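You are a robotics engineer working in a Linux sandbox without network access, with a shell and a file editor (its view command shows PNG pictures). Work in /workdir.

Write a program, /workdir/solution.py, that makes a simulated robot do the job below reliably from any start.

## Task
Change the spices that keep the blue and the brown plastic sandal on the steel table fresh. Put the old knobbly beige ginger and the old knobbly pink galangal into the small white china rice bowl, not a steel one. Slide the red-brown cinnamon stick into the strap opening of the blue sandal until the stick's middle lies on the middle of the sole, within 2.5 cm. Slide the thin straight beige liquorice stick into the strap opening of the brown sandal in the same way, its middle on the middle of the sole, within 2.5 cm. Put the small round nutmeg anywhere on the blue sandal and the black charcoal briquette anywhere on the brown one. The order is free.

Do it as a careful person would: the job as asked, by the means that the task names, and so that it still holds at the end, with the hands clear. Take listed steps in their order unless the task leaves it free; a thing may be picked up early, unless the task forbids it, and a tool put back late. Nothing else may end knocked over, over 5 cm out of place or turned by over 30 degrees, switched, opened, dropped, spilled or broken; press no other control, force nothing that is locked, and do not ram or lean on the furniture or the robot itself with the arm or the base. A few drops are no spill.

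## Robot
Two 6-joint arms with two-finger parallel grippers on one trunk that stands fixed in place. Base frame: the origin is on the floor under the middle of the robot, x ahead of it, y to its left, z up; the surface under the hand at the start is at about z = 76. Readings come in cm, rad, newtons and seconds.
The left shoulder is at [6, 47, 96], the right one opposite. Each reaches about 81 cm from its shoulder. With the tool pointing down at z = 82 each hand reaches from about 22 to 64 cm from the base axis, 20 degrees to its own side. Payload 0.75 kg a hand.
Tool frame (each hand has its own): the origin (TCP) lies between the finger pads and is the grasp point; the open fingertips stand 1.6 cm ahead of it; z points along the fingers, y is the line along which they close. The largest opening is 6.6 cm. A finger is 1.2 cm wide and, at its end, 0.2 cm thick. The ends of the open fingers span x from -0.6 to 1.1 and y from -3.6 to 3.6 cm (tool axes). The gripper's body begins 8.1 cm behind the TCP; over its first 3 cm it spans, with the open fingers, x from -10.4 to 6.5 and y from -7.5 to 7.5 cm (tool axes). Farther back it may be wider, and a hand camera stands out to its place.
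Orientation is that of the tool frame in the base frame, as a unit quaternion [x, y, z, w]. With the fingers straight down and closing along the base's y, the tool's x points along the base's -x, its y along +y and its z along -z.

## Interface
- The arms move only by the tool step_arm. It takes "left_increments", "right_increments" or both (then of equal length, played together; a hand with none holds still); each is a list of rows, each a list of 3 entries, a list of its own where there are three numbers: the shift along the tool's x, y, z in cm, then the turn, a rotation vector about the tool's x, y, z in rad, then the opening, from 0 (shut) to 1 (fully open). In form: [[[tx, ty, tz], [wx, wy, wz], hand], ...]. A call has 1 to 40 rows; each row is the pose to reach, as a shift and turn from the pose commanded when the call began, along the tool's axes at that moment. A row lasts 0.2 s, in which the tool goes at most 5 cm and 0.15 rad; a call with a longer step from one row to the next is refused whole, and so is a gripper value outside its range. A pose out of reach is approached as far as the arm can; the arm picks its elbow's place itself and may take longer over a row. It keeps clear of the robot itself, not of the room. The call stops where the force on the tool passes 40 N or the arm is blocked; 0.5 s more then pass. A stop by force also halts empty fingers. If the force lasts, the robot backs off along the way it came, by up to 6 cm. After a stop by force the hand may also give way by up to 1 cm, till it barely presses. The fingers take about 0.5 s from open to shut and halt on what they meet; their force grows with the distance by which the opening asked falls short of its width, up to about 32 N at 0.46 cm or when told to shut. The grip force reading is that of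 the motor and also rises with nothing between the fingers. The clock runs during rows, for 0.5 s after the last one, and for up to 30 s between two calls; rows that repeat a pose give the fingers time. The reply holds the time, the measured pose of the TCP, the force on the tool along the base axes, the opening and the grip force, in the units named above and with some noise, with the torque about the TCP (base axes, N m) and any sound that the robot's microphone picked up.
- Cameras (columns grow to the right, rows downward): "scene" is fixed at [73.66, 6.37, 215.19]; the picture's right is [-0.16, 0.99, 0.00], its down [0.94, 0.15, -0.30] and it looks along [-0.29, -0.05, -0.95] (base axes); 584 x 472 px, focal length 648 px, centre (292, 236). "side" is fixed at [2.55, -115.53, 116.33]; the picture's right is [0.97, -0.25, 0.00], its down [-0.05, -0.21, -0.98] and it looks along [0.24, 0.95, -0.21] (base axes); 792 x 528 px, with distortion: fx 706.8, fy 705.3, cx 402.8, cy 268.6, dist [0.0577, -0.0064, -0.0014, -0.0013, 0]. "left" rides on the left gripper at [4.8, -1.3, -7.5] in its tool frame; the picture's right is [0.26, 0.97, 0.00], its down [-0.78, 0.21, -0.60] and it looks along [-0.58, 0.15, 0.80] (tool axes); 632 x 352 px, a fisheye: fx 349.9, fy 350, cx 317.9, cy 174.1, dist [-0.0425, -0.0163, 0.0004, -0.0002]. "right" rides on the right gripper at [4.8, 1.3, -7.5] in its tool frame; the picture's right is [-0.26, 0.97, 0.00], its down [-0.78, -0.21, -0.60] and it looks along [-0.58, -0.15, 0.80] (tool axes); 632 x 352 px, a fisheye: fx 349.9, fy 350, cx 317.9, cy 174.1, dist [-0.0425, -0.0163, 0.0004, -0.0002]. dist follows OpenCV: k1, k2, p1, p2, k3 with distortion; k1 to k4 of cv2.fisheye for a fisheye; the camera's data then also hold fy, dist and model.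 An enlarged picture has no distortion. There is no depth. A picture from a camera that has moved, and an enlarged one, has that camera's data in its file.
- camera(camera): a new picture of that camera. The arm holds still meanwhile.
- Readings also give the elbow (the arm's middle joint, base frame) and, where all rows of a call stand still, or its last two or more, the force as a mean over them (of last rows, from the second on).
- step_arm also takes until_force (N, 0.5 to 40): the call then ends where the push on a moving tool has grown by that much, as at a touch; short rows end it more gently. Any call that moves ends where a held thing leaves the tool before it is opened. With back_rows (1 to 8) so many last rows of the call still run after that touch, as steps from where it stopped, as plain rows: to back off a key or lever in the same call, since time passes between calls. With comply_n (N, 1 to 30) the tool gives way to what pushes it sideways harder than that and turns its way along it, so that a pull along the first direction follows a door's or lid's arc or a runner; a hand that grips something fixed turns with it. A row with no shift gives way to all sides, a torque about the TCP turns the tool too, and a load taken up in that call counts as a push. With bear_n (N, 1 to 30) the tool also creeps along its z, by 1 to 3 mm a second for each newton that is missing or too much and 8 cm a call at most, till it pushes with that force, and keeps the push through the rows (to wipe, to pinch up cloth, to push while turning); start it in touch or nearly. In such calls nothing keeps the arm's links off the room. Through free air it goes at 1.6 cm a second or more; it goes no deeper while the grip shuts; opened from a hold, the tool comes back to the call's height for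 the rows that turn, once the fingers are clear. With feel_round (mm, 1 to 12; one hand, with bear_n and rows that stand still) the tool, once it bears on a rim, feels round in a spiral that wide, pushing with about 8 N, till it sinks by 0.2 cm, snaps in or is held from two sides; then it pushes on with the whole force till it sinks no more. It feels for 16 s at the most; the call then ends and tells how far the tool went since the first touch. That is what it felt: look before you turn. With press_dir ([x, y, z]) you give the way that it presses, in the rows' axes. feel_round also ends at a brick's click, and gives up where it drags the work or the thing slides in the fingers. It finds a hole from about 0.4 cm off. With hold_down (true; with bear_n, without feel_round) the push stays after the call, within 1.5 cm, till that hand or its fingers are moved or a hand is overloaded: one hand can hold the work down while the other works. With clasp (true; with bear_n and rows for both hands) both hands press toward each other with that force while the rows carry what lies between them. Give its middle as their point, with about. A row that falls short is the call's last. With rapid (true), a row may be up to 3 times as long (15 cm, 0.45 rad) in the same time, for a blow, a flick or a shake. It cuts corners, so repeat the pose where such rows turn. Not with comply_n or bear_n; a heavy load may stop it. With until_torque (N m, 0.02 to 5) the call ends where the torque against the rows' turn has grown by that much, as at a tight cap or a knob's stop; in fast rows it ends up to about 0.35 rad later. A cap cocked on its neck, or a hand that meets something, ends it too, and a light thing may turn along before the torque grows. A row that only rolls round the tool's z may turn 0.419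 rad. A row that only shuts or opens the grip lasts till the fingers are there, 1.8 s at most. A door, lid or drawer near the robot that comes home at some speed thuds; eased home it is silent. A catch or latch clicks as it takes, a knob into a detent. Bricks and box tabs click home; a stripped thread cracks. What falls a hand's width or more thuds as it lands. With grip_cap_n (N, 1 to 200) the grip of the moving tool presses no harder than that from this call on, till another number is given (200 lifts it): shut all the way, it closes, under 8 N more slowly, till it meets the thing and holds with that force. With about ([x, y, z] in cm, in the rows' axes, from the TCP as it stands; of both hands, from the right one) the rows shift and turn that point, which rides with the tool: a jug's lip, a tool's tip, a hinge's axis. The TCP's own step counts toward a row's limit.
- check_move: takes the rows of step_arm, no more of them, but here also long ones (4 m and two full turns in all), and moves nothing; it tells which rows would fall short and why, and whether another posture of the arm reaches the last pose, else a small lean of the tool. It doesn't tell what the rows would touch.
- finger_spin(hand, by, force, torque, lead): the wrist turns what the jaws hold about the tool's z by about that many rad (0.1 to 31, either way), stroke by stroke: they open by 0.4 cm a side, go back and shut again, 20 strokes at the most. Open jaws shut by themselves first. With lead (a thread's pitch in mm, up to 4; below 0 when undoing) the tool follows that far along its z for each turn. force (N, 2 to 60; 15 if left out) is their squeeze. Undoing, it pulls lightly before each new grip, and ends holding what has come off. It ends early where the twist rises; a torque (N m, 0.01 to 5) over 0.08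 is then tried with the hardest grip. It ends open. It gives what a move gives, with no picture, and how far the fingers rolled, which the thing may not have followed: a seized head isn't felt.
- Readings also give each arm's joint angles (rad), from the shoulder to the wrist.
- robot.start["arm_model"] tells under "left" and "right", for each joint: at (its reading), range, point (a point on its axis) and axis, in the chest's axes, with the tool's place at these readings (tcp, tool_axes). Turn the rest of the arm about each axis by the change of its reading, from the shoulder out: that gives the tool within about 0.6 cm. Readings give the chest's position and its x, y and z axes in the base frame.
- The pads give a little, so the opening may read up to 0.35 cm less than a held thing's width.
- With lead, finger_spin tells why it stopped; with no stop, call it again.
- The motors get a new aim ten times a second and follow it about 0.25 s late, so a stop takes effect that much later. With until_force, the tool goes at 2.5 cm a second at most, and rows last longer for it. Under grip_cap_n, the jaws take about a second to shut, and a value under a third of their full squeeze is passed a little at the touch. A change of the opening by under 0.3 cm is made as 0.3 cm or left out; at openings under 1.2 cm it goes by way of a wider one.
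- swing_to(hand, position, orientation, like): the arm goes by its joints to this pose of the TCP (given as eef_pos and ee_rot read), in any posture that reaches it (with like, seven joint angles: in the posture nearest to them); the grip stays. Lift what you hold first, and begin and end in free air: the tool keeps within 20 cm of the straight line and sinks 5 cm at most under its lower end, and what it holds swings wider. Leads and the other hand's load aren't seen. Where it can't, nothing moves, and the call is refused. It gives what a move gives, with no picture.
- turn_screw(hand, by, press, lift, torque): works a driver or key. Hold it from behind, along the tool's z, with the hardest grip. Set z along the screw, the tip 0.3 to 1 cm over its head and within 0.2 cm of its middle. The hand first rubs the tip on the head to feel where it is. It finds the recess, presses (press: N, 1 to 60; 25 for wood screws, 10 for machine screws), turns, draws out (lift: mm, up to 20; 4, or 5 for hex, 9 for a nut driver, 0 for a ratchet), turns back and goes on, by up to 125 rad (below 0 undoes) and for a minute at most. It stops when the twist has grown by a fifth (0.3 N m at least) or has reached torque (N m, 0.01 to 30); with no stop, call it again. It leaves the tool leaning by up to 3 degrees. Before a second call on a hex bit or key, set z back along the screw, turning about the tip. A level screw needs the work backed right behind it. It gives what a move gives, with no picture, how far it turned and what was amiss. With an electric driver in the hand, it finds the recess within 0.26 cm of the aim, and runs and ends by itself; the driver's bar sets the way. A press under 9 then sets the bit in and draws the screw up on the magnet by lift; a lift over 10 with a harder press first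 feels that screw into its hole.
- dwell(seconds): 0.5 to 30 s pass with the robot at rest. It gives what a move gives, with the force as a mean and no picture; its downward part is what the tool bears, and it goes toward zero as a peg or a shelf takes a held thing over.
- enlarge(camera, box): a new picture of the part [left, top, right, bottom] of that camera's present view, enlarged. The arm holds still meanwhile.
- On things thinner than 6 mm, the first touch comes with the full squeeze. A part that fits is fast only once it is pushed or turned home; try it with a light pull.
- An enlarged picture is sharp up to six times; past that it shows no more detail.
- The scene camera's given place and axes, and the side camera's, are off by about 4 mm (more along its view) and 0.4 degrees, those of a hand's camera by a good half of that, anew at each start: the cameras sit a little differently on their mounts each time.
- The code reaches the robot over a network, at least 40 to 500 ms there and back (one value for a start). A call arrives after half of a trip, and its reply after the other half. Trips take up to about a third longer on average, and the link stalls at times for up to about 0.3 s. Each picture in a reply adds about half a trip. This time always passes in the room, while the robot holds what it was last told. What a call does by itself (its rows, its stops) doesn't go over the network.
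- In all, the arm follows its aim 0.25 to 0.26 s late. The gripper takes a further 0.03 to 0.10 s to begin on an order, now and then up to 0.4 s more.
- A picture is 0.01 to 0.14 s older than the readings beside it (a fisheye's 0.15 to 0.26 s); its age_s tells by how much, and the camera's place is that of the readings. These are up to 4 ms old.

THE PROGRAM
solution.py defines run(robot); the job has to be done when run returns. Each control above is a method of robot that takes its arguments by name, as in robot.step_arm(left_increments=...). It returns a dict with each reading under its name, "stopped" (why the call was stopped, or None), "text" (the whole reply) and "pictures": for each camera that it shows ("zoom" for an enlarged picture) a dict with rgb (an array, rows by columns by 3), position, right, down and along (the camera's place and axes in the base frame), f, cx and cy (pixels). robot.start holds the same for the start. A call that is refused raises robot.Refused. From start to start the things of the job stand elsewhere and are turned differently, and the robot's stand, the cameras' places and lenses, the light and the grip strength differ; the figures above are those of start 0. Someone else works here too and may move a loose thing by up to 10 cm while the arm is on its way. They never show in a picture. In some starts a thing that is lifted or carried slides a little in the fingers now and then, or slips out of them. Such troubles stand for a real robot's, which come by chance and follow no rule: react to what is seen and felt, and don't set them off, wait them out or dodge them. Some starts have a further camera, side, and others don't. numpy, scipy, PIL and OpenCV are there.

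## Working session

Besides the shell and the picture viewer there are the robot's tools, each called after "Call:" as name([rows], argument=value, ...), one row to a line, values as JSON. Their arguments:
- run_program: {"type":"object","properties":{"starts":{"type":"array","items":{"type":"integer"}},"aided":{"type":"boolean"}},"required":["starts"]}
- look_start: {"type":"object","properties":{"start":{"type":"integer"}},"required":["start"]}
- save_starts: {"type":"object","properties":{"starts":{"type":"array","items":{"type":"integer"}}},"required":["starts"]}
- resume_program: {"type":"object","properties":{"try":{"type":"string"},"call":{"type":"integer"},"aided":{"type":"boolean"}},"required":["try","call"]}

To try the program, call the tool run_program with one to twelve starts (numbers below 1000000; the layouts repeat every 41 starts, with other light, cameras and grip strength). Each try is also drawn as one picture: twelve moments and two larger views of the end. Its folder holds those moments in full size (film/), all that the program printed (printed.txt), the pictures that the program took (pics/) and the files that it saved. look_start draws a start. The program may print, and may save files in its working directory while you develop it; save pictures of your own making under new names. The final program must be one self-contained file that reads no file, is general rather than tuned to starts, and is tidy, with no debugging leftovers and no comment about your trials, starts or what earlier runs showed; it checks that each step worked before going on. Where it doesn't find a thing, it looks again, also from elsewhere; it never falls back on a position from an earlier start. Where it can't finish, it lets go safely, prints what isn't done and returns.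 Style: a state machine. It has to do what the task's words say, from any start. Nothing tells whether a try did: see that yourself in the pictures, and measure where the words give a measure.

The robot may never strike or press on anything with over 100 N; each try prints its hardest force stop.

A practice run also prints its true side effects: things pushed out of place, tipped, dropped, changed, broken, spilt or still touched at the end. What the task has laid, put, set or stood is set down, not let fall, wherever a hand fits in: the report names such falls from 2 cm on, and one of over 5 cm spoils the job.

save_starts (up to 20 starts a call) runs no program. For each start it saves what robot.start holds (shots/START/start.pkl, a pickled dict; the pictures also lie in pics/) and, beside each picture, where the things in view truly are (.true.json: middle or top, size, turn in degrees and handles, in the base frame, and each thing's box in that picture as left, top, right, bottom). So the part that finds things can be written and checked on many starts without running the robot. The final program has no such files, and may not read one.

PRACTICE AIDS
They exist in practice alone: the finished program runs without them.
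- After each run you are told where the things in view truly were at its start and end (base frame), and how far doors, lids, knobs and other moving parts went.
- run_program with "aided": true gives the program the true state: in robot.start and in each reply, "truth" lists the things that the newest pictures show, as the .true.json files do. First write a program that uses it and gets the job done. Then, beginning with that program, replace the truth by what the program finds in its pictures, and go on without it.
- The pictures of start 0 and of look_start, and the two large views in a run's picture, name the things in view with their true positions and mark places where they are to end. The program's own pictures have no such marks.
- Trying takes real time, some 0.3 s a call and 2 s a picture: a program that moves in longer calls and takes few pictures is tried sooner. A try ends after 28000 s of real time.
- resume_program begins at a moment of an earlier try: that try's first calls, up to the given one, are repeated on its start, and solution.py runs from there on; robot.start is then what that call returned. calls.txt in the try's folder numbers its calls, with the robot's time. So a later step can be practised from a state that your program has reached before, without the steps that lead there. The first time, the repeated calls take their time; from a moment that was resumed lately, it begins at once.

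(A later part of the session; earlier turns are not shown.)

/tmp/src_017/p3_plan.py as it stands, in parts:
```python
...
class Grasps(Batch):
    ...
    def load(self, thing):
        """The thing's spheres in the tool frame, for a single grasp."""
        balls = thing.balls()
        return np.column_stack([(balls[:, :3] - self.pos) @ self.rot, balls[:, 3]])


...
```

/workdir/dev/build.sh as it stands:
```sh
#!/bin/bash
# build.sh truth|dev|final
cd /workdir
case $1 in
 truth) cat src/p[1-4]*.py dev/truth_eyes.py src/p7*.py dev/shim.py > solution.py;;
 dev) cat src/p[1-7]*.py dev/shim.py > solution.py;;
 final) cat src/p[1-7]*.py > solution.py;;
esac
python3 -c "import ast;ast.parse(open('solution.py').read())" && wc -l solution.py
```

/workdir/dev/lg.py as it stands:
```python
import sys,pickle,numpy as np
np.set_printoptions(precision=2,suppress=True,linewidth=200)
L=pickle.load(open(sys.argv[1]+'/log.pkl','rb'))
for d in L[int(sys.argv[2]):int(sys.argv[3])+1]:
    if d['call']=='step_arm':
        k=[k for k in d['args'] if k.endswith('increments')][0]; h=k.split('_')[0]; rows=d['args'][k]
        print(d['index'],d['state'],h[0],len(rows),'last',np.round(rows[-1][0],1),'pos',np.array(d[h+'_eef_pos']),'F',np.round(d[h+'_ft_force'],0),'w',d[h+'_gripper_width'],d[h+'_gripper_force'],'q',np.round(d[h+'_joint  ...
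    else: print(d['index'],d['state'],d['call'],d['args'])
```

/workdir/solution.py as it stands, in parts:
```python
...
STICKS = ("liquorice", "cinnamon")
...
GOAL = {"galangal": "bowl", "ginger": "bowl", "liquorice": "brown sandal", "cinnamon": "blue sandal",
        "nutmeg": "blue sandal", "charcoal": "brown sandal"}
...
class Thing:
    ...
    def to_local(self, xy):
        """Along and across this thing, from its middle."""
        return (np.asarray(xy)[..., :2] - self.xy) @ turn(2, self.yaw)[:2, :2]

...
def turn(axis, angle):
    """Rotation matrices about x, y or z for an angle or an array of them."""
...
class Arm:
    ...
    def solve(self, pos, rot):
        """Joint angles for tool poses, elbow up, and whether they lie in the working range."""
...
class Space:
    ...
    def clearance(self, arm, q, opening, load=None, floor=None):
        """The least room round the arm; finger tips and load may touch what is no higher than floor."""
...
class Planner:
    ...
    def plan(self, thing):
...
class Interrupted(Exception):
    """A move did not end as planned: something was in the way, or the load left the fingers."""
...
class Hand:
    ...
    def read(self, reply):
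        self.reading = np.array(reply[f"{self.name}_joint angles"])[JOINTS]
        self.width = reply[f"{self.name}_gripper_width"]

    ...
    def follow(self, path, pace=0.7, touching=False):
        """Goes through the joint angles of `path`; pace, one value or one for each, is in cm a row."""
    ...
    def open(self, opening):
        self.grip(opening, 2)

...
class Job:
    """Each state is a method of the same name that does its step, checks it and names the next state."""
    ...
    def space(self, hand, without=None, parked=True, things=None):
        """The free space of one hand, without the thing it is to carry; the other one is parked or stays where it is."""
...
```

View /workdir/view/a.png

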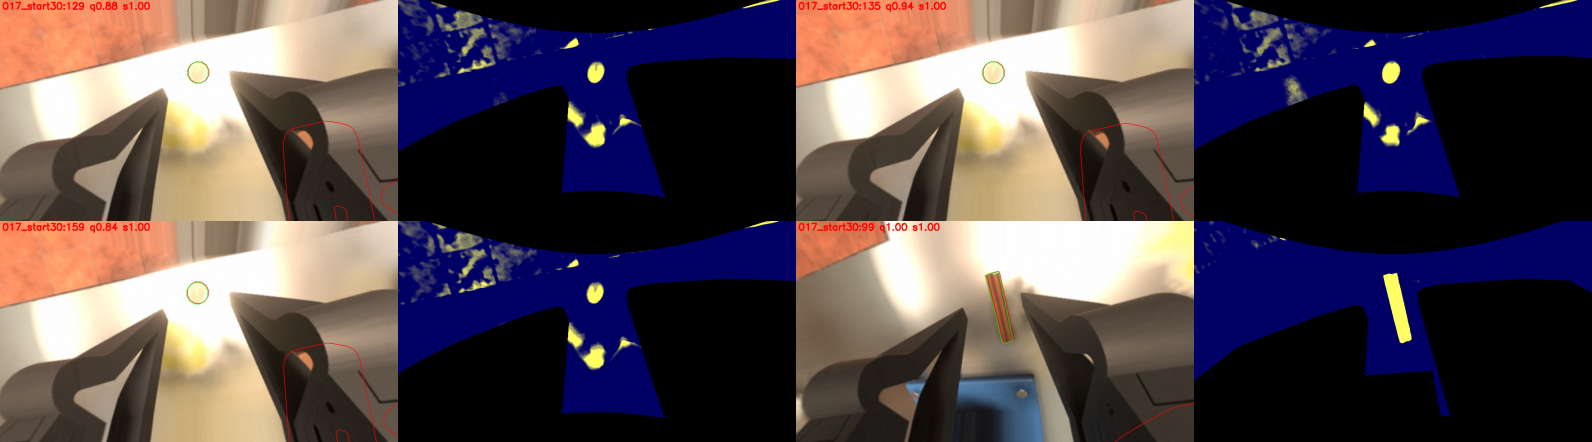

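```bash
cd /workdir; cat dev/shim.py; cat dev/sm.py; sed -n 1,277p src/p2_space.py
```

```text
# ---- development only: a record of all calls ----
import pickle as _pickle, time as _time, traceback as _traceback


class _Recorder:
    def __init__(self, robot):
        self.robot, self.start, self.Refused, self.log, self.count, self.job = robot, robot.start, robot.Refused, [], 0, None
        self.keep('start', {}, robot.start)

    def keep(self, call, args, reply):
        d = {k: v for k, v in reply.items() if k not in ('pictures', 'text')}
        d['pictures'] = {c: {k: v for k, v in p.items() if k != 'rgb'} for c, p in reply.get('pictures', {}).items()}
        d.update(call=call, args=args, index=self.count, state=getattr(self, 'state', None))
        if self.job:
            j = self.job
            d.update(name=j.name, things={n: vars(t) for n, t in j.things.items()},
                     loads={n: h.load for n, h in j.hands.items()}, offsets={n: np.r_[h.offset, h.arm.shoulder - h.nominal.shoulder] for n, h in j.hands.items()},
                     before={n: (h.command, h.learnt.copy()) for n, h in j.hands.items()})
        self.log.append(d)
        self.count += 1
        return reply

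    def __getattr__(self, name):
        if name not in ('step_arm', 'camera', 'enlarge', 'dwell', 'check_move', 'swing_to'):
        return lambda **a: self.keep(name, a, getattr(self.robot, name)(**a))


def run(robot):
    rec = _Recorder(robot)
    out = open('states.txt', 'w')
    for s in State:
        f = getattr(Job, s.name.lower(), None)
        if f and not hasattr(f, 'plain'):
            def wrapped(self, f=f, s=s):
                rec.state, t0 = s.name, _time.process_time()
                nxt = None
                try:
                    nxt = f(self)
                    return nxt
                finally:
                    h = self.hand
                    clock = [d['clock'] for d in rec.log if 'clock' in d][-1]
                    line = '%d t%.0f cpu%.1f %s->%s %s' % (rec.count - 1, clock, _time.process_time() - t0, s.name, nxt and nxt.name, self.name)
                    if h:
                        line += ' %s %s w%.2f' % (h.name[0], h.arm.pose(h.q)[0].round(1), h.width)
                    if s.name == 'CHOOSE' and self.plan and nxt and nxt.name == 'APPROACH':
                        line += ' cost %.1f stop %s' % (self.plan.cost, self.plan.is_stop)
                    print(line, file=out, flush=True)
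            wrapped.plain = f
            setattr(Job, s.name.lower(), wrapped)
    try:
        rec.job = Job(rec)
        rec.job.run()
    except Exception:
        _traceback.print_exc(file=out)
        print(_traceback.format_exc()[-1200:])
    finally:
        out.close()
        _pickle.dump(rec.log, open('log.pkl', 'wb'))
"""Short account of recorded runs: sm.py folder..."""
exec(open('/workdir/dev/vt.py').read())
AB={'START':'','SURVEY':'s','CALIBRATE':'cal','SEARCH':'SEARCH','CHOOSE':'','APPROACH':'a','AIM':'i','GRASP':'g','CARRY':'c','CHECK_GOAL':'k','RELOCATE':'RELOC','PLACE':'p','CONFIRM':'','PUT_BACK':'BACK','LET_GO':'LETGO','WITHDRAW':'','SHOVE':'SHOVE','MAKE_REACHABLE':'REACH'}
for f in sys.argv[1:]:
    L=pickle.load(open(f+'/log.pkl','rb')); out=''
    for l in open(f+'/states.txt'):
        w=l.split()
        if '->' not in l or not w[0].isdigit(): continue
        a,b=w[3].split('->')
        if a=='CHOOSE': out+=' | %s %s%s%s '%(w[0],w[4][:3],(':'+w[5]+w[-3]) if b=='APPROACH' else ':'+b,'*' if w[-1]=='True' else '')
        out+=AB.get(a,a)+('!' if b=='None' else '')
    print(f.split('/')[-1],out)
    if not L[0].get('truth'): continue
    T={}; take(T,L[0]['truth']); P=dict(T); o=''
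    for d in L[1:]:
        if d.get('truth'):
            take(T,d['truth'])
            for n,t in T.items():
                m=norm(t.xy-P[n].xy)
                if n!=d.get('name') and m>.5 or n in SANDALS+('bowl',) and m>.5: o+=' [%d %s %s %s %.1f]'%(d['index'],d['state'][:5],(d['name'] or '')[:3],n[:3],m)
                if m>.5: P[n]=t
    K={n:Thing(**t) for n,t in L[-1]['things'].items()}
    print('    moved:',o); print('    sticks',[T[GOAL[n]].to_local(T[n].xy).round(1).tolist() for n in STICKS],'belief',[K[GOAL[n]].to_local(K[n].xy).round(1).tolist() for n in STICKS if n in K and GOAL[n] in K],'on sole',[round(float(sole_gap(T[GOAL[n]],*T[n].xy)),1) for n in('nutmeg','charcoal')],'bowl',[round(float(norm(T[n].xy-T['bowl'].xy)),1) for n in ROOTS])


# ------------------------------------------------------------------------------------------------
# Free space
# ------------------------------------------------------------------------------------------------

WHEEL_HEIGHT, WHEEL_RADIUS = TABLE + 28.5, 17.0

# Parts of the machines, in x and y from the wheel's middle or the shaver's spindle, z above the table.
# Boxes: two corners.  Rods: two ends and a radius.  Discs: middle, axis, radius, half thickness.
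PRESS = {"boxes": [((-15, 1.7, 0), (9.5, 23.7, 1.7)), ((-5.2, 4.2, 0), (5.2, 21.4, 36)),
                   ((-26.5, 8.2, 23.5), (30, 17.2, 27.3)), ((-16, 8.5, 0), (-5, 17, 11.5))],
         "rods": [((0, 0, 11.5), (0, -6.1, 11.5), 1.4), ((-5, 5, 14), (-18, 8.7, 24), 0.6),
                  ((-5, 20.5, 14), (-18, 16.7, 24), 0.6)],
         "discs": [((0, 0, 28.5), 1, 18.0, 1.1)]}
SHAVER = {"boxes": [((-12, -10.8, 0), (12, 10.8, 1.7)), ((-1.5, -13, 37), (9, 8, 44)),
                    ((-11, -70, 0), (25, -20, 32))],
          "rods": [((0, 0, 30), (0, 0, 48), 1.3), ((-3, 0, 47), (3, 0, 47), 3.0),
                   ((6.5, 9.3, 0), (6.5, 9.3, 17), 1.7), ((6.5, 9.3, 17), (6.5, 6.5, 24), 1.7),
                   ((6.5, 6.5, 24), (6.5, 6.5, 42), 1.9), ((6.5, -8, 0), (6.5, -8, 42), 3.0),
                   ((0, -13, 29), (0, -22, 29), 2.0)],
          "discs": [((-1.5, 0, 7), 2, 8.8, 2.0), ((-1.5, 0, 3.5), 2, 7.3, 1.5), ((0, 0, 19.1), 2, 5.7, 3.6),
                    ((0, 0, 30.5), 2, 4.2, 1.0), ((0, -13.4, 40), 1, 13.0, 1.3)]}
PLATFORM = ((-30, -62, -10), (18, 62, 7.5))
SHAVER_FROM_WHEEL, TABLE_EDGE_FROM_WHEEL = np.array([-3.0, -59.3]), 35.0


def outside(*gaps):
    """Signed distance from a shape whose extent along each of its axes is passed by these gaps."""
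    widest = gaps[0]
    for gap in gaps[1:]:
        widest = np.maximum(widest, gap)
    return np.sqrt(sum(np.maximum(gap, 0) ** 2 for gap in gaps)) + np.minimum(widest, 0)


def segment_distance(coords, a, b):
    a, line = np.asarray(a, float), np.subtract(b, a)
    share = np.clip(sum((c - s) * d for c, s, d in zip(coords, a, line)) / max(line @ line, 1e-9), 0, 1)
    return np.sqrt(sum((c - s - share * d) ** 2 for c, s, d in zip(coords, a, line)))


def sandal_frame(sandal, x, y):
    c, s = np.cos(sandal.yaw), np.sin(sandal.yaw)
    return c * (x - sandal.x) + s * (y - sandal.y), c * (y - sandal.y) - s * (x - sandal.x)


def sole_gap(sandal, x, y):
    """How far a point lies outside the sole's outline; below zero on the sole."""
    along, across = sandal_frame(sandal, x, y)
    return np.maximum(np.abs(along) - 12.75, np.abs(across) - np.interp(along, *HALF_SOLE[:-2].T))


class Space:
    """A grid of the distance to the nearest obstacle; table and soles are reckoned apart."""

    ORIGIN, SIZE, STEP, RANGE = np.array([4.0, -82.0, TABLE - 1]), (84, 160, 62), 0.7, 8.0

    def __init__(self, table_edge):
        self.grid = np.full([int(s / self.STEP) for s in self.SIZE], self.RANGE, np.float32)
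        self.table_edge, self.sandals = table_edge, []

    def stamp(self, low, high, distance, margin=0.0):
        first = np.maximum(((np.asarray(low) - self.RANGE - self.ORIGIN) / self.STEP).astype(int), 0)
        last = np.minimum(((np.asarray(high) + self.RANGE - self.ORIGIN) / self.STEP).astype(int) + 1,
                          self.grid.shape)
        if np.all(last > first):
            coords = np.ix_(*[(o + self.STEP * np.arange(a, b)).astype(np.float32)
                              for o, a, b in zip(self.ORIGIN, first, last)])
            part = self.grid[tuple(slice(a, b) for a, b in zip(first, last))]
            np.minimum(part, distance(*coords) - margin, out=part, casting="unsafe")

    def add_box(self, low, high, margin):
        self.stamp(low, high, lambda *c: outside(*[np.maximum(a - v, v - b) for v, a, b in zip(c, low, high)]),
                   margin)

    def add_rod(self, a, b, radius, margin=0.0):
        self.stamp(np.minimum(a, b) - radius, np.maximum(a, b) + radius,
                   lambda *c: segment_distance(c, a, b) - radius, margin)

    def add_disc(self, centre, axis, radius, half, margin):
        def distance(*coords):
            offs = [v - c for v, c in zip(coords, centre)]
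            along = offs.pop(axis)
            return outside(np.hypot(*offs) - radius, np.abs(along) - half)
        extent = np.where(np.arange(3) == axis, half, radius)
        self.stamp(centre - extent, centre + extent, distance, margin)

    def add_machine(self, parts, xy, margin=0.6):
        base = np.array([xy[0], xy[1], TABLE])
        for low, high in parts.get("boxes", ()):
            self.add_box(base + low, base + high, margin)
        for a, b, radius in parts.get("rods", ()):
            self.add_rod(base + a, base + b, radius, margin)
        for centre, axis, radius, half in parts.get("discs", ()):
            self.add_disc(base + centre, axis, radius, half, margin)

    def add_thing(self, thing):
        base = np.array([thing.x, thing.y, TABLE])
        if thing.name in SANDALS:
            def strap(x, y, z):
                along, across = sandal_frame(thing, x, y)
                arch = outside(np.abs(across) - 2.3, z - (SOLE + STRAP_HEIGHT - 2.5)) - 2.5
                return outside(arch, np.maximum(STRAP_FROM - along, along - STRAP_TO))
            self.stamp(base - (9, 9, 0), base + (9, 9, 6), strap, 0.1)
            self.sandals.append(thing)
        elif thing.name == "bowl":
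            def wall(x, y, z):
                coords = np.hypot(x - thing.x, y - thing.y), z - TABLE
                return np.min([segment_distance(coords, a, b) for a, b in zip(BOWL_WALL, BOWL_WALL[1:])], 0)
            self.stamp(base - (5.4, 5.4, 0), base + (5.4, 5.4, 5.6), wall, 0.25)
        elif thing.upright:
            self.add_disc(thing.centre, 2, 2.0, 4.5, 0.5)
        else:
            balls = thing.balls()
            reach = balls[-1, 0] * thing.axis
            self.add_rod(thing.centre - reach, thing.centre + reach, balls[0, 3], 0.1)

    def add_arm(self, arm, q):
        centres, radii = arm.balls(q[None], FULL_OPENING)
        for centre, radius in zip(centres[0], radii):
            if radius > 1:
                self.add_rod(centre, centre, radius, 2.0)
        self.add_rod(arm.shoulder, arm.frames(q)[2], 4.0, 2.0)

    def distance(self, points):
        index = np.moveaxis((points - self.ORIGIN) / self.STEP, -1, 0)
        return ndimage.map_coordinates(self.grid, index, order=1, mode="nearest")

    def sight_is_free(self, points, eyes):
        """Whether nothing stands between these points and eyes, leaving out the points' first 3 cm."""
        rays = eyes - points
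        length = norm(rays)[..., None]
        return np.all([self.distance(points + rays * np.minimum(way / length, 1)) > 0 for way in np.arange(3, 50, 2.5)], 0)

    def sole_distance(self, points):
        x, y, z = np.moveaxis(points, -1, 0)
        return np.min([outside(sole_gap(s, x, y), z - SOLE) for s in self.sandals]
                      + [np.full(x.shape, self.RANGE)], 0)

    def clearance(self, arm, q, opening, load=None, floor=None):
        """The least room round the arm; finger tips and load may touch what is no higher than floor."""
        points, radii = arm.balls(np.atleast_2d(q), opening, load)
        table, soles = points[..., 2] - TABLE, self.sole_distance(points)
        if floor is not None:
            low = arm.TIPS + (0 if load is None else len(load))
            table[:, :low] = self.RANGE
            if floor > TABLE + 1:
                soles[:, :low] = self.RANGE
        room = (np.minimum(self.distance(points), np.minimum(table, soles)) - radii).min(1)
        return np.minimum(room, 3 * arm.self_clearance(np.atleast_2d(q)))


# ------------------------------------------------------------------------------------------------
# Ways through free space
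# ------------------------------------------------------------------------------------------------

JOINT_SWEEP = np.array([55, 55, 40, 20, 20, 11])  # about how far the hand goes for 1 rad of each joint
EDGE_MARGIN = 7.0


def travel_height(load):
    """The TCP's height on its way, empty or with a load given by its spheres in the tool frame."""
    return TABLE + (16 if load is None else 8.5 + (load[:, 2] + load[:, 3]).max())


def joint_line(a, b, step=1.2):
    return np.linspace(a, b, int(norm((b - a) * JOINT_SWEEP) / step) + 2)


class Wayfinder:
    """Finds a way in joint space: up, across and down if that is free, else by two random trees.

    A load is kept low and well over the table, so that it stays within reach should it slip."""

    def __init__(self, space, arm, opening, load=None):
        self.arm, self.loaded = arm, load is not None
        self.room = lambda q: space.clearance(arm, q, opening, load)
        self.height = travel_height(load)
        self.front = space.table_edge + EDGE_MARGIN if self.loaded else -np.inf
        self.rng = np.random.default_rng(0)

    def rise(self, q):
        """Joint angles that take the hand from q toward the travel height, as far as it is free."""
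        pos, rot = self.arm.pose(q)
        best, best_gain = q[None], 0.0
        inward = (self.arm.shoulder - pos) * (1, 1, 0) / norm((self.arm.shoulder - pos)[:2])
        for way in (UP, UP - rot[:, 2], UP + inward, -rot[:, 2], 0.5 * UP + inward, UP - inward):
            points = pos + np.arange(13)[:, None] * way / norm(way)
            qs, ok = self.arm.solve(points, rot)
            room = self.room(qs)
            ok &= (room >= np.minimum(room[0] - 0.1, 2.5)) & (points[:, 2] <= self.height + 1)
            ok &= points[:, 0] >= min(pos[0], self.front) - 0.3
            ok[1:] &= np.abs(np.diff(qs, axis=0)).max(1) < 0.3
            ok[0] = True
            count = len(ok) if ok.all() else int(np.argmin(ok))
            gain = points[count - 1, 2] - pos[2] + 2 * (min(room[count - 1], 3) - min(room[0], 3))
            gain += 4 * (self.arm.strain(qs[0]) - self.arm.strain(qs[:count]).mean())
            if gain > best_gain + 0.5:
                best, best_gain = np.vstack([q, qs[1:count]]), gain
        return best

    def find(self, start, goal):
        """Joint angles from start to goal in small steps, or None."""
        out, back = self.rise(start), self.rise(goal)
        for margin, leeway, rounds in ((3.0, 1.0, 150), (1.8, 3.0, 300), (0.7, 4.0, 400), (0.7, 12.0, 400)):
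            middle = self.connect(out[-1], back[-1], margin, leeway, rounds)
            if middle is not None:
                corners = np.vstack([out[:-1], middle, back[-2::-1]]) if len(back) > 1 \
                    else np.vstack([out[:-1], middle])
                return np.vstack([start] + [joint_line(a, b, 0.5)[1:] for a, b in zip(corners, corners[1:])])
        return None

    def connect(self, start, goal, margin, leeway, rounds):
        """Corners of a way that keeps a margin from all obstacles and within a leeway of the travel height."""
        ends = np.array([start, goal])
        end_room = self.room(ends) - 0.15
        end_x, _, end_z = self.arm.pose(ends)[0].T
        lowest = min(end_z.min(), self.height) - min(leeway, 5)
        highest = max(end_z.max(), self.height) + 2 * leeway if self.loaded else np.inf

        def free(a, b):
            """The part of the line from a toward b that is free."""
            qs = joint_line(a, b)
            x, _, z = self.arm.pose(qs)[0].T
            away = np.maximum(norm((qs[:, None] - ends) * JOINT_SWEEP) - 2, 0)
            ok = self.room(qs) >= np.minimum(margin, (end_room + 0.1 * away).min(1))
            ok &= (z >= lowest) & (z <= highest)
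            ok &= x >= np.minimum(self.front, (end_x + 0.25 * away).min(1)) - leeway + 0.5
            return qs if ok.all() else qs[:max(int(np.argmin(ok)) - 1, 0)]

        def joined(a, b):
            part = free(a, b)
            return len(part) > 0 and np.allclose(part[-1], b)

        if joined(start, goal):
            return ends
        trees = [([start], [0]), ([goal], [0])]
        for count, aim in enumerate(self.aims(ends, leeway)[:rounds]):
            for second, (nodes, parents) in enumerate(trees[::1 if count % 2 else -1]):
                near = int(np.argmin(norm((np.array(nodes) - aim) * JOINT_SWEEP)))
                part = free(nodes[near], aim)
                if len(part) < 2:
                    break
                nodes.append(part[-1])
                parents.append(near)
                if second and np.allclose(part[-1], aim):
                    return self.shorten(self.branch(*trees[0])[::-1] + self.branch(*trees[1])[1:], joined)
                aim = part[-1]
        return None

    def aims(self, ends, leeway):
        """Joint angles, drawn at random, toward which the trees grow."""
        low = np.maximum(ends.min(0) - (0.3, 0.7, 0.2, 0.6, 0.5, 1.0), self.arm.low)
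        high = np.minimum(ends.max(0) + (0.3, 0.1, 0.8, 0.6, 0.5, 1.0), self.arm.high)
        low[2], high[2] = max(low[2], 0.9), max(high[2], 1.4)
        q = self.rng.uniform(low, high, (3000, 6))
        if not self.loaded:
            return q
        pos, rot = self.arm.pose(q)
        pos[:, 2] = self.height + leeway * self.rng.uniform(-0.3, 1.5, len(q))
        q, ok = self.arm.solve(pos, rot)
        return q[ok & (pos[:, 0] > self.front - leeway)]

    @staticmethod
    def branch(nodes, parents):
        index = [len(nodes) - 1]
        while index[-1]:
            index.append(parents[index[-1]])
        return [nodes[i] for i in index]

    def shorten(self, corners, joined):
        path = np.vstack([corners[0]] + [joint_line(a, b, 4.0)[1:] for a, b in zip(corners, corners[1:])])
        for _ in range(60):
            i, j = np.sort(self.rng.integers(len(path), size=2))
            if j > i + 1 and joined(path[i], path[j]):
                path = np.vstack([path[:i], joint_line(path[i], path[j], 4.0), path[j + 1:]])
        return path
```

```bash
cd /workdir; cat > dev/faults.py <<'E'


# ---- development only: mistakes made on purpose, to practise the recoveries ----
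_done = set()
_place, _carry = Job.place, Job.carry


def _bad_place(self):
    if self.name in STICKS and self.name not in _done and not self.plan.is_stop:
        _done.add(self.name)
        goal, p = self.things[GOAL[self.name]], self.plan.place
        short = (2.0 if self.name == "liquorice" else 3.4) + goal.to_local(p.pos)[0]
        self.plan.place = replace(p, pos=p.pos - short * goal.axis, slide=p.slide - short * goal.axis)
    return _place(self)


def _bad_carry(self):
    if self.name == "charcoal" and self.name not in _done:
        _done.add(self.name)
        hand = self.hand
        pos, rot = hand.pose
        best = None
        for axis in (0, 1):
            for sign in (1, -1):
                r = turn(axis, sign * 0.6) @ rot
                q, ok = hand.arm.solve(pos, r)
                room = self.space(hand, self.name).clearance(hand.arm, q, hand.width, hand.load)[0] if ok else -9
                if best is None or room > best[0]:
                    best = room, q
        hand.follow(best[1])
        hand.open(6.6)
        raise Interrupted("test: the held thing left the tool")
    return _carry(self)


Job.place, Job.carry = _bad_place, _bad_carry
E
cat src/p[1-7]*.py dev/faults.py dev/shim.py > solution.py; python3 -c "import ast;ast.parse(open('solution.py').read())"
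```

```text
(no output)
```

Call:
run_program(starts=[27,28,2], aided=true)

```text
start 27: the program ran to its end; ended at 518 s after 244 calls; force stops 0; side effects: none; picture: runs/018_start27/film.png
truly, at the start (base frame, cm): ginger piece middle [50.7, -19.6, 78.8], turned 171.0 degrees; green-flowered rice bowl middle [35.3, 25.1, 78.8], turned 88.0 degrees; galangal piece middle [49.0, -1.3, 78.9], turned -180.0 degrees; cinnamon piece middle [46.5, -31.7, 76.5], turned -180.0 degrees; plastic sandal middle [57.9, -20.7, 79.0], turned -9.0 degrees; liquorice piece middle [34.4, -2.2, 76.5], turned -180.0 degrees; plastic sandal middle [56.3, -1.0, 79.0], turned 0.0 degrees; nutmeg middle [36.3, -31.7, 76.9], turned -106.0 degrees; charcoal briquette middle [46.3, 18.3, 80.5], turned -57.0 degrees; sugar cane press wheel middle [66.4, 15.1, 103.4], turned to 0.0 degrees (shut 0.0, open 360.0); ice shaver spiked plate middle [63.4, -44.0, 106.5], turned to 0.0 degrees (shut 0.0, open 360.0); ice shaver clamp middle [63.4, -44.0, 119.4], slid to 0.0 (shut 0.0, open 8.5); glass mug middle [56.6, 28.0, 82.2], turned -180.0 degrees; sugar cane press upper roller middle [66.4, 28.0, 105.5], turned to 0.0 degrees (shut 0.0, open 360.0); sugar cane press lower roller middle [66.4, 28.0, 96.8], turned to -0.0 degrees (shut 0.0, open 360.0); green-flowered soup bowl middle [61.9, -44.0, 81.1], turned 90.0 degrees
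truly, at the end (base frame, cm): ginger piece middle [35.4, 25.4, 79.8], turned -97.0 degrees; green-flowered rice bowl middle [35.3, 25.1, 78.8], turned 88.0 degrees; galangal piece middle [35.6, 24.8, 77.7], turned -165.0 degrees; cinnamon piece middle [57.7, -20.7, 78.3], turned 170.0 degrees; plastic sandal middle [57.9, -20.8, 79.0], turned -9.0 degrees; liquorice piece middle [54.8, -0.7, 78.3], turned 0.0 degrees; plastic sandal middle [56.3, -1.0, 79.0], turned 0.0 degrees; nutmeg middle [49.3, -19.5, 78.7], turned -107.0 degrees; charcoal briquette middle [46.5, -1.1, 79.5], turned 30.0 degrees; ice shaver spiked plate middle [63.4, -44.0, 106.5], turned to 0.0 degrees (shut 0.0, open 360.0); ice shaver clamp middle [63.4, -44.0, 119.4], slid to 0.0 (shut 0.0, open 8.5); glass mug middle [56.6, 28.0, 82.2], turned -180.0 degrees; ice shaver wheel middle [63.4, -57.4, 116.0], turned to 0.0 degrees (shut 0.0, open 360.0); green-flowered soup bowl middle [61.9, -44.0, 81.1], turned 90.0 degrees
truly, parts that move: sugar cane press wheel turns from 0 (shut) to 360 (open) degrees: 0 at the start, 0 to 0 on the way, 0 at the end; ice shaver spiked plate turns from 0 (shut) to 360 (open) degrees: 0 at the start, 0 to 0 on the way, 0 at the end; ice shaver clamp slides from 0 (shut) to 85 (open) mm: 0 at the start, 0 to 0 on the way, 0 at the end; sugar cane press upper roller turns from 0 (shut) to 360 (open) degrees: 0 at the start, 0 to 0 on the way, 0 at the end; sugar cane press lower roller turns from 0 (shut) to 360 (open) degrees: -0 at the start, -0 to -0 on the way, -0 at the end; ice shaver wheel turns from 0 (shut) to 360 (open) degrees: 0 at the start, 0 to 0 on the way, 0 at the end
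carry interrupted: test: the held thing left the tool
all six things are in place

start 28: the program ran to its end; ended at 597 s after 260 calls; force stops 0; side effects: none; picture: runs/018_start28/film.png
truly, at the start (base frame, cm): ginger piece middle [41.3, 5.9, 78.8], turned -178.0 degrees; green-flowered rice bowl middle [30.7, 34.6, 78.8], turned 2.0 degrees; galangal piece middle [70.1, 20.4, 78.9], turned 4.0 degrees; cinnamon piece middle [35.9, -13.4, 76.5], turned -180.0 degrees; plastic sandal middle [48.5, 6.1, 79.0], turned 2.0 degrees; liquorice piece middle [31.0, 21.1, 76.5], turned -180.0 degrees; plastic sandal middle [62.8, 19.6, 79.0], turned -176.0 degrees; nutmeg middle [37.6, 15.5, 76.9], turned -65.0 degrees; charcoal briquette middle [48.5, 34.8, 80.5], turned -130.0 degrees; sugar cane press wheel middle [61.4, 40.1, 103.4], turned to 0.0 degrees (shut 0.0, open 360.0); ice shaver spiked plate middle [58.4, -19.0, 106.5], turned to 0.0 degrees (shut 0.0, open 360.0); ice shaver clamp middle [58.4, -19.0, 119.4], slid to 0.0 (shut 0.0, open 8.5); sugar cane press upper roller middle [61.4, 53.0, 105.5], turned to 0.0 degrees (shut 0.0, open 360.0); sugar cane press lower roller middle [61.4, 53.0, 96.8], turned to -0.0 degrees (shut 0.0, open 360.0); green-flowered soup bowl middle [56.9, -19.0, 81.1], turned 90.0 degrees; glass mug middle [51.6, 53.0, 82.2], turned -180.0 degrees
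truly, at the end (base frame, cm): ginger piece middle [29.6, 34.5, 79.7], turned 105.0 degrees; green-flowered rice bowl middle [30.7, 34.6, 78.8], turned 2.0 degrees; galangal piece middle [30.8, 34.1, 77.7], turned 176.0 degrees; cinnamon piece middle [48.3, 5.4, 78.3], turned -176.0 degrees; plastic sandal middle [48.6, 5.4, 79.0], turned 4.0 degrees; liquorice piece middle [64.3, 19.2, 78.3], turned -5.0 degrees; plastic sandal middle [63.0, 19.1, 79.0], turned -174.0 degrees; nutmeg middle [40.5, 4.7, 78.7], turned 116.0 degrees; charcoal briquette middle [73.2, 19.7, 79.5], turned 59.0 degrees; coconut half middle [49.4, -47.0, 78.5], turned 90.0 degrees; glass mug middle [51.6, 53.0, 82.2], turned -180.0 degrees; sugar cane press wheel middle [61.4, 40.1, 103.4], turned to 0.0 degrees (shut 0.0, open 360.0); ice shaver wheel middle [58.4, -32.4, 116.0], turned to 0.0 degrees (shut 0.0, open 360.0); sugar cane press upper roller middle [61.4, 53.0, 105.5], turned to 0.0 degrees (shut 0.0, open 360.0); sugar cane press lower roller middle [61.4, 53.0, 96.8], turned to -0.0 degrees (shut 0.0, open 360.0); coconut grater burr middle [54.4, -70.0, 97.0], turned to 0.0 degrees (shut 0.0, open 360.0)
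truly, parts that move: sugar cane press wheel turns from 0 (shut) to 360 (open) degrees: 0 at the start, 0 to 0 on the way, 0 at the end; ice shaver spiked plate turns from 0 (shut) to 360 (open) degrees: 0 at the start, 0 to 0 on the way, 0 at the end; ice shaver clamp slides from 0 (shut) to 85 (open) mm: 0 at the start, 0 to 0 on the way, 0 at the end; sugar cane press upper roller turns from 0 (shut) to 360 (open) degrees: 0 at the start, 0 to 0 on the way, 0 at the end; sugar cane press lower roller turns from 0 (shut) to 360 (open) degrees: -0 at the start, -0 to -0 on the way, -0 at the end; ice shaver wheel turns from 0 (shut) to 360 (open) degrees: 0 at the start, 0 to 0 on the way, 0 at the end; coconut grater burr turns from 0 (shut) to 360 (open) degrees: 0 at the start, 0 to 0 on the way, 0 at the end
carry interrupted: test: the held thing left the tool
all six things are in place

start 2: the program ran to its end; ended at 634 s after 264 calls; force stops 0; side effects: none; picture: runs/018_start2/film.png
truly, at the start (base frame, cm): ginger piece middle [45.2, -4.6, 78.8], turned 179.0 degrees; green-flowered rice bowl middle [37.8, 28.2, 78.8], turned 119.0 degrees; galangal piece middle [54.3, 13.3, 78.9], turned -171.0 degrees; cinnamon piece middle [42.6, -13.0, 76.5], turned -180.0 degrees; plastic sandal middle [52.4, -4.8, 79.0], turned -1.0 degrees; liquorice piece middle [30.4, -4.1, 76.5], turned 180.0 degrees; plastic sandal middle [61.4, 14.7, 79.0], turned 9.0 degrees; nutmeg middle [30.2, 8.6, 76.9], turned -33.0 degrees; charcoal briquette middle [43.7, 13.4, 80.5], turned 96.0 degrees; sugar cane press wheel middle [61.4, 30.0, 103.4], turned to 0.0 degrees (shut 0.0, open 360.0); ice shaver spiked plate middle [58.4, -29.0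, 106.5], turned to 0.0 degrees (shut 0.0, open 360.0); sugar cane press upper roller middle [61.4, 43.0, 105.5], turned to 0.0 degrees (shut 0.0, open 360.0); sugar cane press lower roller middle [61.4, 43.0, 96.8], turned to -0.0 degrees (shut 0.0, open 360.0); glass mug middle [51.6, 43.0, 82.2], turned -180.0 degrees; green-flowered soup bowl middle [56.9, -29.0, 81.1], turned 90.0 degrees; ice shaver clamp middle [58.4, -29.0, 119.4], slid to 0.0 (shut 0.0, open 8.5)
truly, at the end (base frame, cm): ginger piece middle [37.4, 27.7, 79.8], turned -104.0 degrees; green-flowered rice bowl middle [37.8, 28.2, 78.8], turned 119.0 degrees; galangal piece middle [38.0, 28.8, 77.6], turned 6.0 degrees; cinnamon piece middle [52.6, -4.5, 78.3], turned 176.0 degrees; plastic sandal middle [52.5, -4.5, 79.0], turned -2.0 degrees; liquorice piece middle [61.9, 14.8, 78.3], turned 7.0 degrees; plastic sandal middle [61.8, 14.8, 79.0], turned 9.0 degrees; nutmeg middle [44.2, -4.2, 78.7], turned 89.0 degrees; charcoal briquette middle [53.4, 13.4, 79.5], turned 48.0 degrees; glass mug middle [51.6, 43.0, 82.2], turned -180.0 degrees; ice shaver wheel middle [58.4, -42.4, 116.0], turned to 0.0 degrees (shut 0.0, open 360.0); sugar cane press upper roller middle [61.4, 43.0, 105.5], turned to 0.0 degrees (shut 0.0, open 360.0); ice shaver spiked plate middle [58.4, -29.0, 106.5], turned to 0.0 degrees (shut 0.0, open 360.0); sugar cane press lower roller middle [61.4, 43.0, 96.8], turned to -0.0 degrees (shut 0.0, open 360.0); coconut half middle [49.4, -57.0, 78.5], turned 90.0 degrees; sugar cane press wheel middle [61.4, 30.0, 103.4], turned to 0.0 degrees (shut 0.0, open 360.0)
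truly, parts that move: sugar cane press wheel turns from 0 (shut) to 360 (open) degrees: 0 at the start, 0 to 0 on the way, 0 at the end; ice shaver spiked plate turns from 0 (shut) to 360 (open) degrees: 0 at the start, 0 to 0 on the way, 0 at the end; sugar cane press upper roller turns from 0 (shut) to 360 (open) degrees: 0 at the start, 0 to 0 on the way, 0 at the end; sugar cane press lower roller turns from 0 (shut) to 360 (open) degrees: -0 at the start, -0 to -0 on the way, -0 at the end; ice shaver clamp slides from 0 (shut) to 85 (open) mm: 0 at the start, 0 to 0 on the way, 0 at the end; ice shaver wheel turns from 0 (shut) to 360 (open) degrees: 0 at the start, 0 to 0 on the way, 0 at the end
carry interrupted: test: the held thing left the tool
all six things are in place
```

```bash
cd /workdir; dev/build.sh dev; python3 dev/sm.py runs/018_*
```

```text
2273 solution.py
018_start2 scals | 19 gal:l2.1 aigckps | 46 gin:l1.2 aigckps | 72 liq:l1.8 aigckps | 101 liq:l0.2 aigps | 126 cin:r0.2 aigckps | 156 cin:r0.2 aigckRELOCckps | 191 nut:l0.2 aigckps | 217 cha:l0.0 aigc!LETGOs | 234 cha:l0.0 aigckps | 264 cha:FINISHED 
    moved: 
    sticks [[0.1, -0.0], [0.1, 0.0]] belief [[0.0, 0.1], [0.2, -0.1]] on sole [-3.8, -3.7] bowl [0.6, 0.6]
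018_start27 scals | 19 gal:l2.8 aigckps | 43 gin:r4.9* aigckps | 66 gin:l0.8 aigckps | 90 liq:r1.6 aigckps | 119 cin:r0.1 aigckps | 147 cin:r0.1 aigckps | 175 nut:r0.0 aigckps | 201 cha:l0.7 aigc!LETGOs | 216 cha:l1.7 aigckps | 244 cha:FINISHED 
    moved: 
    sticks [[-1.5, 0.3], [-0.2, 0.1]] belief [[-1.5, 0.6], [0.2, -0.0]] on sole [-3.7, -3.0] bowl [0.4, 0.3]
018_start28 scals | 18 gal:l5.7 aigs | 35 gal:l6.6 aigckps | 62 gin:l0.1 aigckps | 83 liq:l4.4 aigckps | 111 liq:l8.7 aigps | 136 cin:r0.7 aigckps | 164 cin:l0.1 aigckps | 190 nut:l0.0 aigckps | 218 cha:l1.0 aigc!LETGOs | 232 cha:l2.9 aigckps | 260 cha:FINISHED 
    moved:  [124 GRASP liq bro 0.5] [185 PLACE cin blu 0.9]
    sticks [[-1.3, 0.0], [-0.3, 0.0]] belief [[-1.3, -0.1], [0.1, 0.0]] on sole [-3.7, -2.5] bowl [0.5, 1.1]
```

View /workdir/runs/018_start28/film.png

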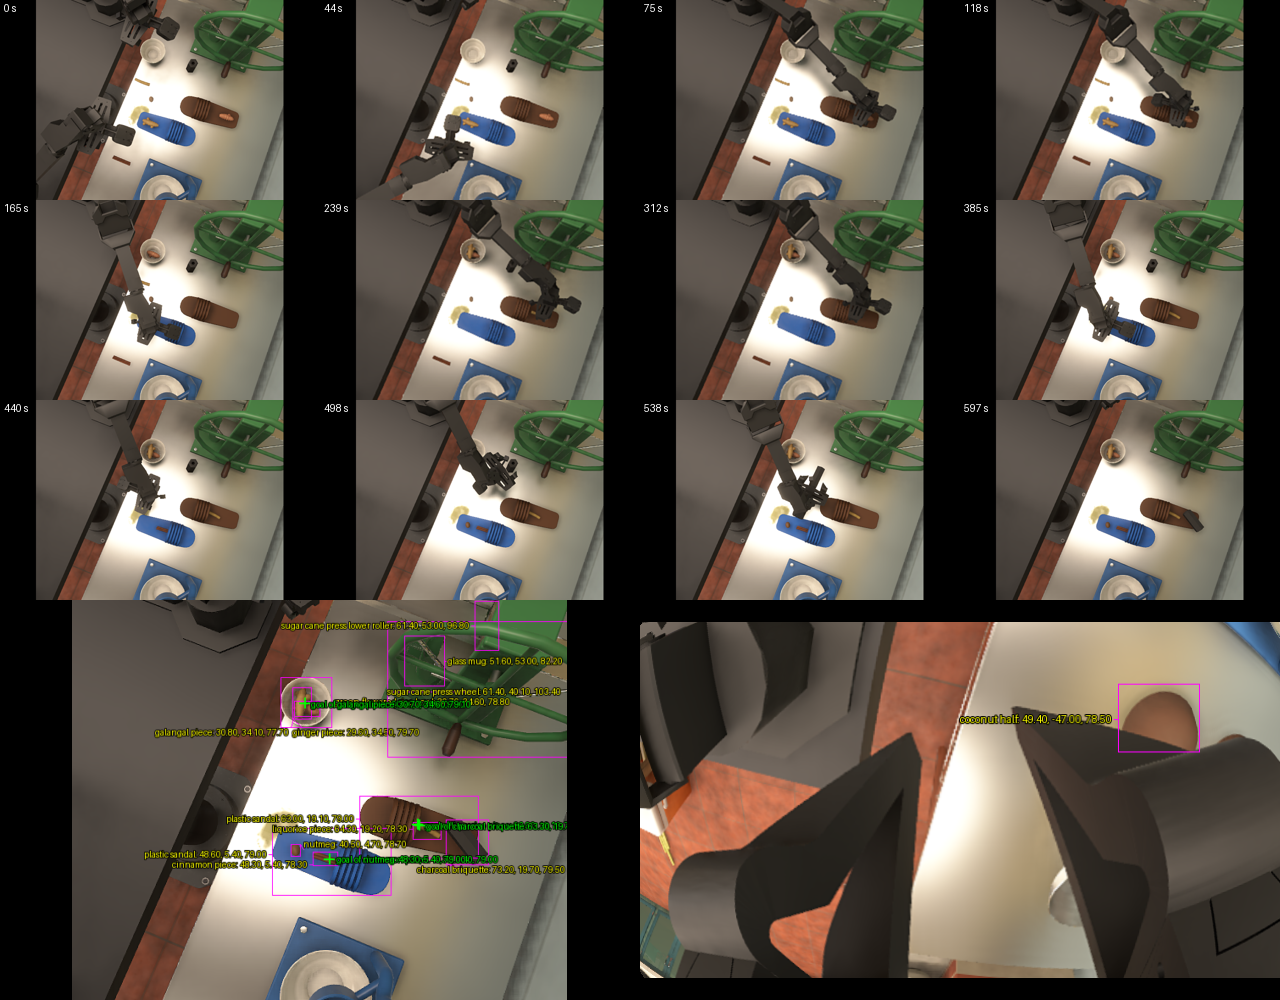

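```bash
cd /workdir; python3 dev/lg.py runs/018_start28 18 44 | cut -c1-170; python3 dev/lg.py runs/017_start28 18 30 | cut -c1-170; python3 - <<'E'
import pickle
for f in ('018_start28','017_start28'):
    L=pickle.load(open('runs/%s/log.pkl'%f,'rb'))
    for d in L[17:42]:
        if d['state'] in('AIM','GRASP') and L[d['index']-1]['state']!=d['state']:
            g=d['things']['galangal']; print(f,d['index'],d['state'],round(g['x'],2),round(g['y'],2),round(g['yaw'],2),d['offsets']['left'].round(3))
E
```

```text
18 SURVEY camera {'camera': 'scene'}
19 APPROACH l 25 last [ -0.9 -48.4  18.9] pos [67.72 21.37 85.58] F [ 6. -2.  6.] w 5.39 0.0 q [ 0.39  0.9   0.93 -0.    0.75  0.4 ] 
20 APPROACH l 3 last [-0.3 -0.8 -0.3] pos [67.71 21.   85.59] F [-26.  11.   0.] w 5.39 0.1 q [0.4  0.9  0.92 0.   0.75 0.39] 
21 AIM camera {'camera': 'left'}
22 AIM camera {'camera': 'scene'}
23 GRASP l 11 last [0.3 1.2 5.4] pos [70.06 20.58 80.56] F [-24.   9.   4.] w 5.39 0.0 q [0.38 1.1  0.69 0.03 0.79 0.34] 
24 GRASP l 8 last [-2.7 -1.6 -3.2] pos [70.34 20.24 81.82] F [-3.  1. -8.] w 5.39 0.2 q [0.39 1.1  0.66 0.03 0.81 0.34] 
25 GRASP l 3 last [0.1 0.5 0.2] pos [70.48 20.35 82.01] F [ 34. -14.  -5.] w 5.39 0.1 q [0.39 1.09 0.67 0.03 0.8  0.34] 
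26 GRASP l 7 last [2.9 0.7 2.7] pos [70.1  20.42 80.8 ] F [-18.   7.   4.] w 5.39 0.0 q [0.39 1.1  0.69 0.03 0.79 0.35] 
27 GRASP l 2 last [-0.3 -0.2 -0.1] pos [70.34 20.25 80.93] F [-14.   7.   4.] w 5.39 0.1 q [0.39 1.12 0.66 0.03 0.8  0.34] 
28 GRASP l 8 last [-2.  -0.7 -2.2] pos [70.33 20.34 81.23] F [ 34. -14.  -5.] w 5.39 0.1 q [0.39 1.1  0.69 0.02 0.78 0.34] 
29 GRASP l 3 last [-0.6 -0.2 -0.6] pos [70.39 20.31 81.65] F [14. -4. -6.] w 5.39 0.1 q [0.39 1.09 0.69 0.03 0.78 0.34] 
30 GRASP l 4 last [0. 0. 0.] pos [70.54 20.2  82.62] F [-10.   5.  -5.] w 0.0 17.3 q [0.39 1.08 0.69 0.03 0.78 0.34] 
31 GRASP l 2 last [0. 0. 0.] pos [70.48 20.23 82.26] F [-7.  4. -6.] w 5.39 0.2 q [0.39 1.08 0.7  0.03 0.77 0.34] 
32 GRASP l 23 last [-0.2 -0.2 -5. ] pos [68.04 21.1  86.51] F [ 31. -13.  -3.] w 5.39 0.1 q [0.39 0.89 0.91 0.04 0.76 0.34] 
33 WITHDRAW l 25 last [ 29.   13.8 -40.1] pos [ 23.84  42.99 103.1 ] F [ 8. -4.  7.] w 5.39 0.0 q [ 0.17 -0.61  2.22  0.04  1.51  1.28] 
34 WITHDRAW swing_to {'hand': 'left', 'position': [23.937860715911185, 42.87436929581742, 103.45069644711546], 'like': [0.18168101535066794, -0.6235889367106384, 0.0, 2.2
35 SURVEY camera {'camera': 'scene'}
36 APPROACH l 23 last [ -1.8 -33.  -20.6] pos [ 53.39  30.98 125.25] F [-16.   6. -14.] w 6.47 0.1 q [ 0.4   0.14  0.93 -0.18  1.32 -0.66] 
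37 APPROACH l 23 last [  4.1 -19.2  37.8] pos [66.84 19.91 86.82] F [ 6. -3.  6.] w 6.47 0.1 q [ 0.41  0.88  0.91  0.05  0.8  -2.67] 
38 APPROACH l 3 last [-0.2 -0.1  0.3] pos [66.8  19.91 86.28] F [ 6. -3.  7.] w 6.47 0.2 q [ 0.41  0.89  0.92  0.05  0.79 -2.68] 
39 APPROACH l 2 last [-0.1 -0.3  0.2] pos [66.65 19.99 85.59] F [-16.   6.   1.] w 6.47 0.0 q [ 0.41  0.9   0.92  0.05  0.79 -2.69] 
40 APPROACH l 7 last [ 2.2  0.9 -2.9] pos [66.95 20.29 86.33] F [14. -7. -5.] w 6.47 0.1 q [ 0.4   0.89  0.92  0.05  0.8  -2.7 ] 
41 AIM camera {'camera': 'left'}
42 AIM camera {'camera': 'scene'}
43 GRASP l 13 last [-3.1 -2.2  7.6] pos [68.49 19.87 80.94] F [-8.  3.  5.] w 6.47 0.0 q [ 0.4   1.04  0.79  0.02  0.77 -2.63] 
44 GRASP l 2 last [ 0.1  0.4 -0.2] pos [68.6  19.73 81.01] F [-29.  14.   3.] w 6.47 0.0 q [ 0.41  1.05  0.77  0.01  0.78 -2.62] 
18 SURVEY camera {'camera': 'scene'}
19 APPROACH l 26 last [ -0.6 -48.4  18.9] pos [67.57 20.91 85.68] F [ 6. -3.  5.] w 5.39 0.1 q [ 0.4   0.9   0.92 -0.01  0.76  0.4 ] 
20 AIM camera {'camera': 'left'}
21 AIM camera {'camera': 'scene'}
22 GRASP l 11 last [0.1 0.2 5.1] pos [69.77 20.38 80.74] F [-29.  11.   3.] w 5.39 0.1 q [0.39 1.09 0.71 0.03 0.79 0.34] 
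23 GRASP l 2 last [-0.3 -0.5 -0.3] pos [70.04 20.12 81.3 ] F [-31.  13.   2.] w 5.39 0.0 q [0.39 1.09 0.69 0.02 0.79 0.35] 
24 GRASP l 3 last [0.1 0.3 0.4] pos [70.16 20.05 81.13] F [-4.  1.  4.] w 5.39 0.0 q [0.39 1.1  0.69 0.03 0.78 0.34] 
25 GRASP l 2 last [0.1 0.1 0.2] pos [70.13 20.17 80.81] F [-16.   6.   4.] w 5.39 0.1 q [0.39 1.1  0.69 0.03 0.78 0.34] 
26 GRASP l 4 last [0. 0. 0.] pos [70.29 20.29 80.59] F [-0.  1.  1.] w 2.45 12.3 q [0.39 1.11 0.69 0.02 0.77 0.34] 
27 GRASP l 15 last [-2.8 -1.7 -8.3] pos [68.02 20.86 86.66] F [18. -8. -5.] w 2.45 12.8 q [0.39 0.89 0.91 0.03 0.75 0.34] 
28 CARRY l 32 last [ 30.4  10.6 -21.3] pos [32.72 34.75 88.09] F [ 2. -2.  6.] w 2.45 12.4 q [ 0.23  0.03  2.21  0.34  1.   -1.67] 
29 CARRY l 2 last [ 0.1 -0.5  0.2] pos [32.35 34.94 87.9 ] F [-1.  1.  2.] w 2.45 12.4 q [ 0.23  0.03  2.22  0.34  1.01 -1.66] 
30 CHECK_GOAL camera {'camera': 'left'}
018_start28 21 AIM 70.5 19.92 0.08 [ 0.006 -0.     0.004 -0.03   0.024 -0.058  0.956 -0.275  0.058]
018_start28 23 GRASP 70.56 19.98 0.06 [ 0.005  0.003  0.003 -0.038  0.024 -0.05   0.642 -0.505 -0.008]
018_start28 41 AIM 70.47 19.08 0.04 [ 0.005  0.003  0.003 -0.038  0.024 -0.05   0.642 -0.505 -0.008]
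017_start28 20 AIM 70.5 19.92 0.08 [ 0.006  0.     0.004 -0.03   0.024 -0.058  0.979 -0.28   0.033]
017_start28 22 GRASP 70.5 19.92 0.06 [ 0.006  0.003  0.003 -0.036  0.023 -0.051  0.69  -0.481 -0.02 ]
```

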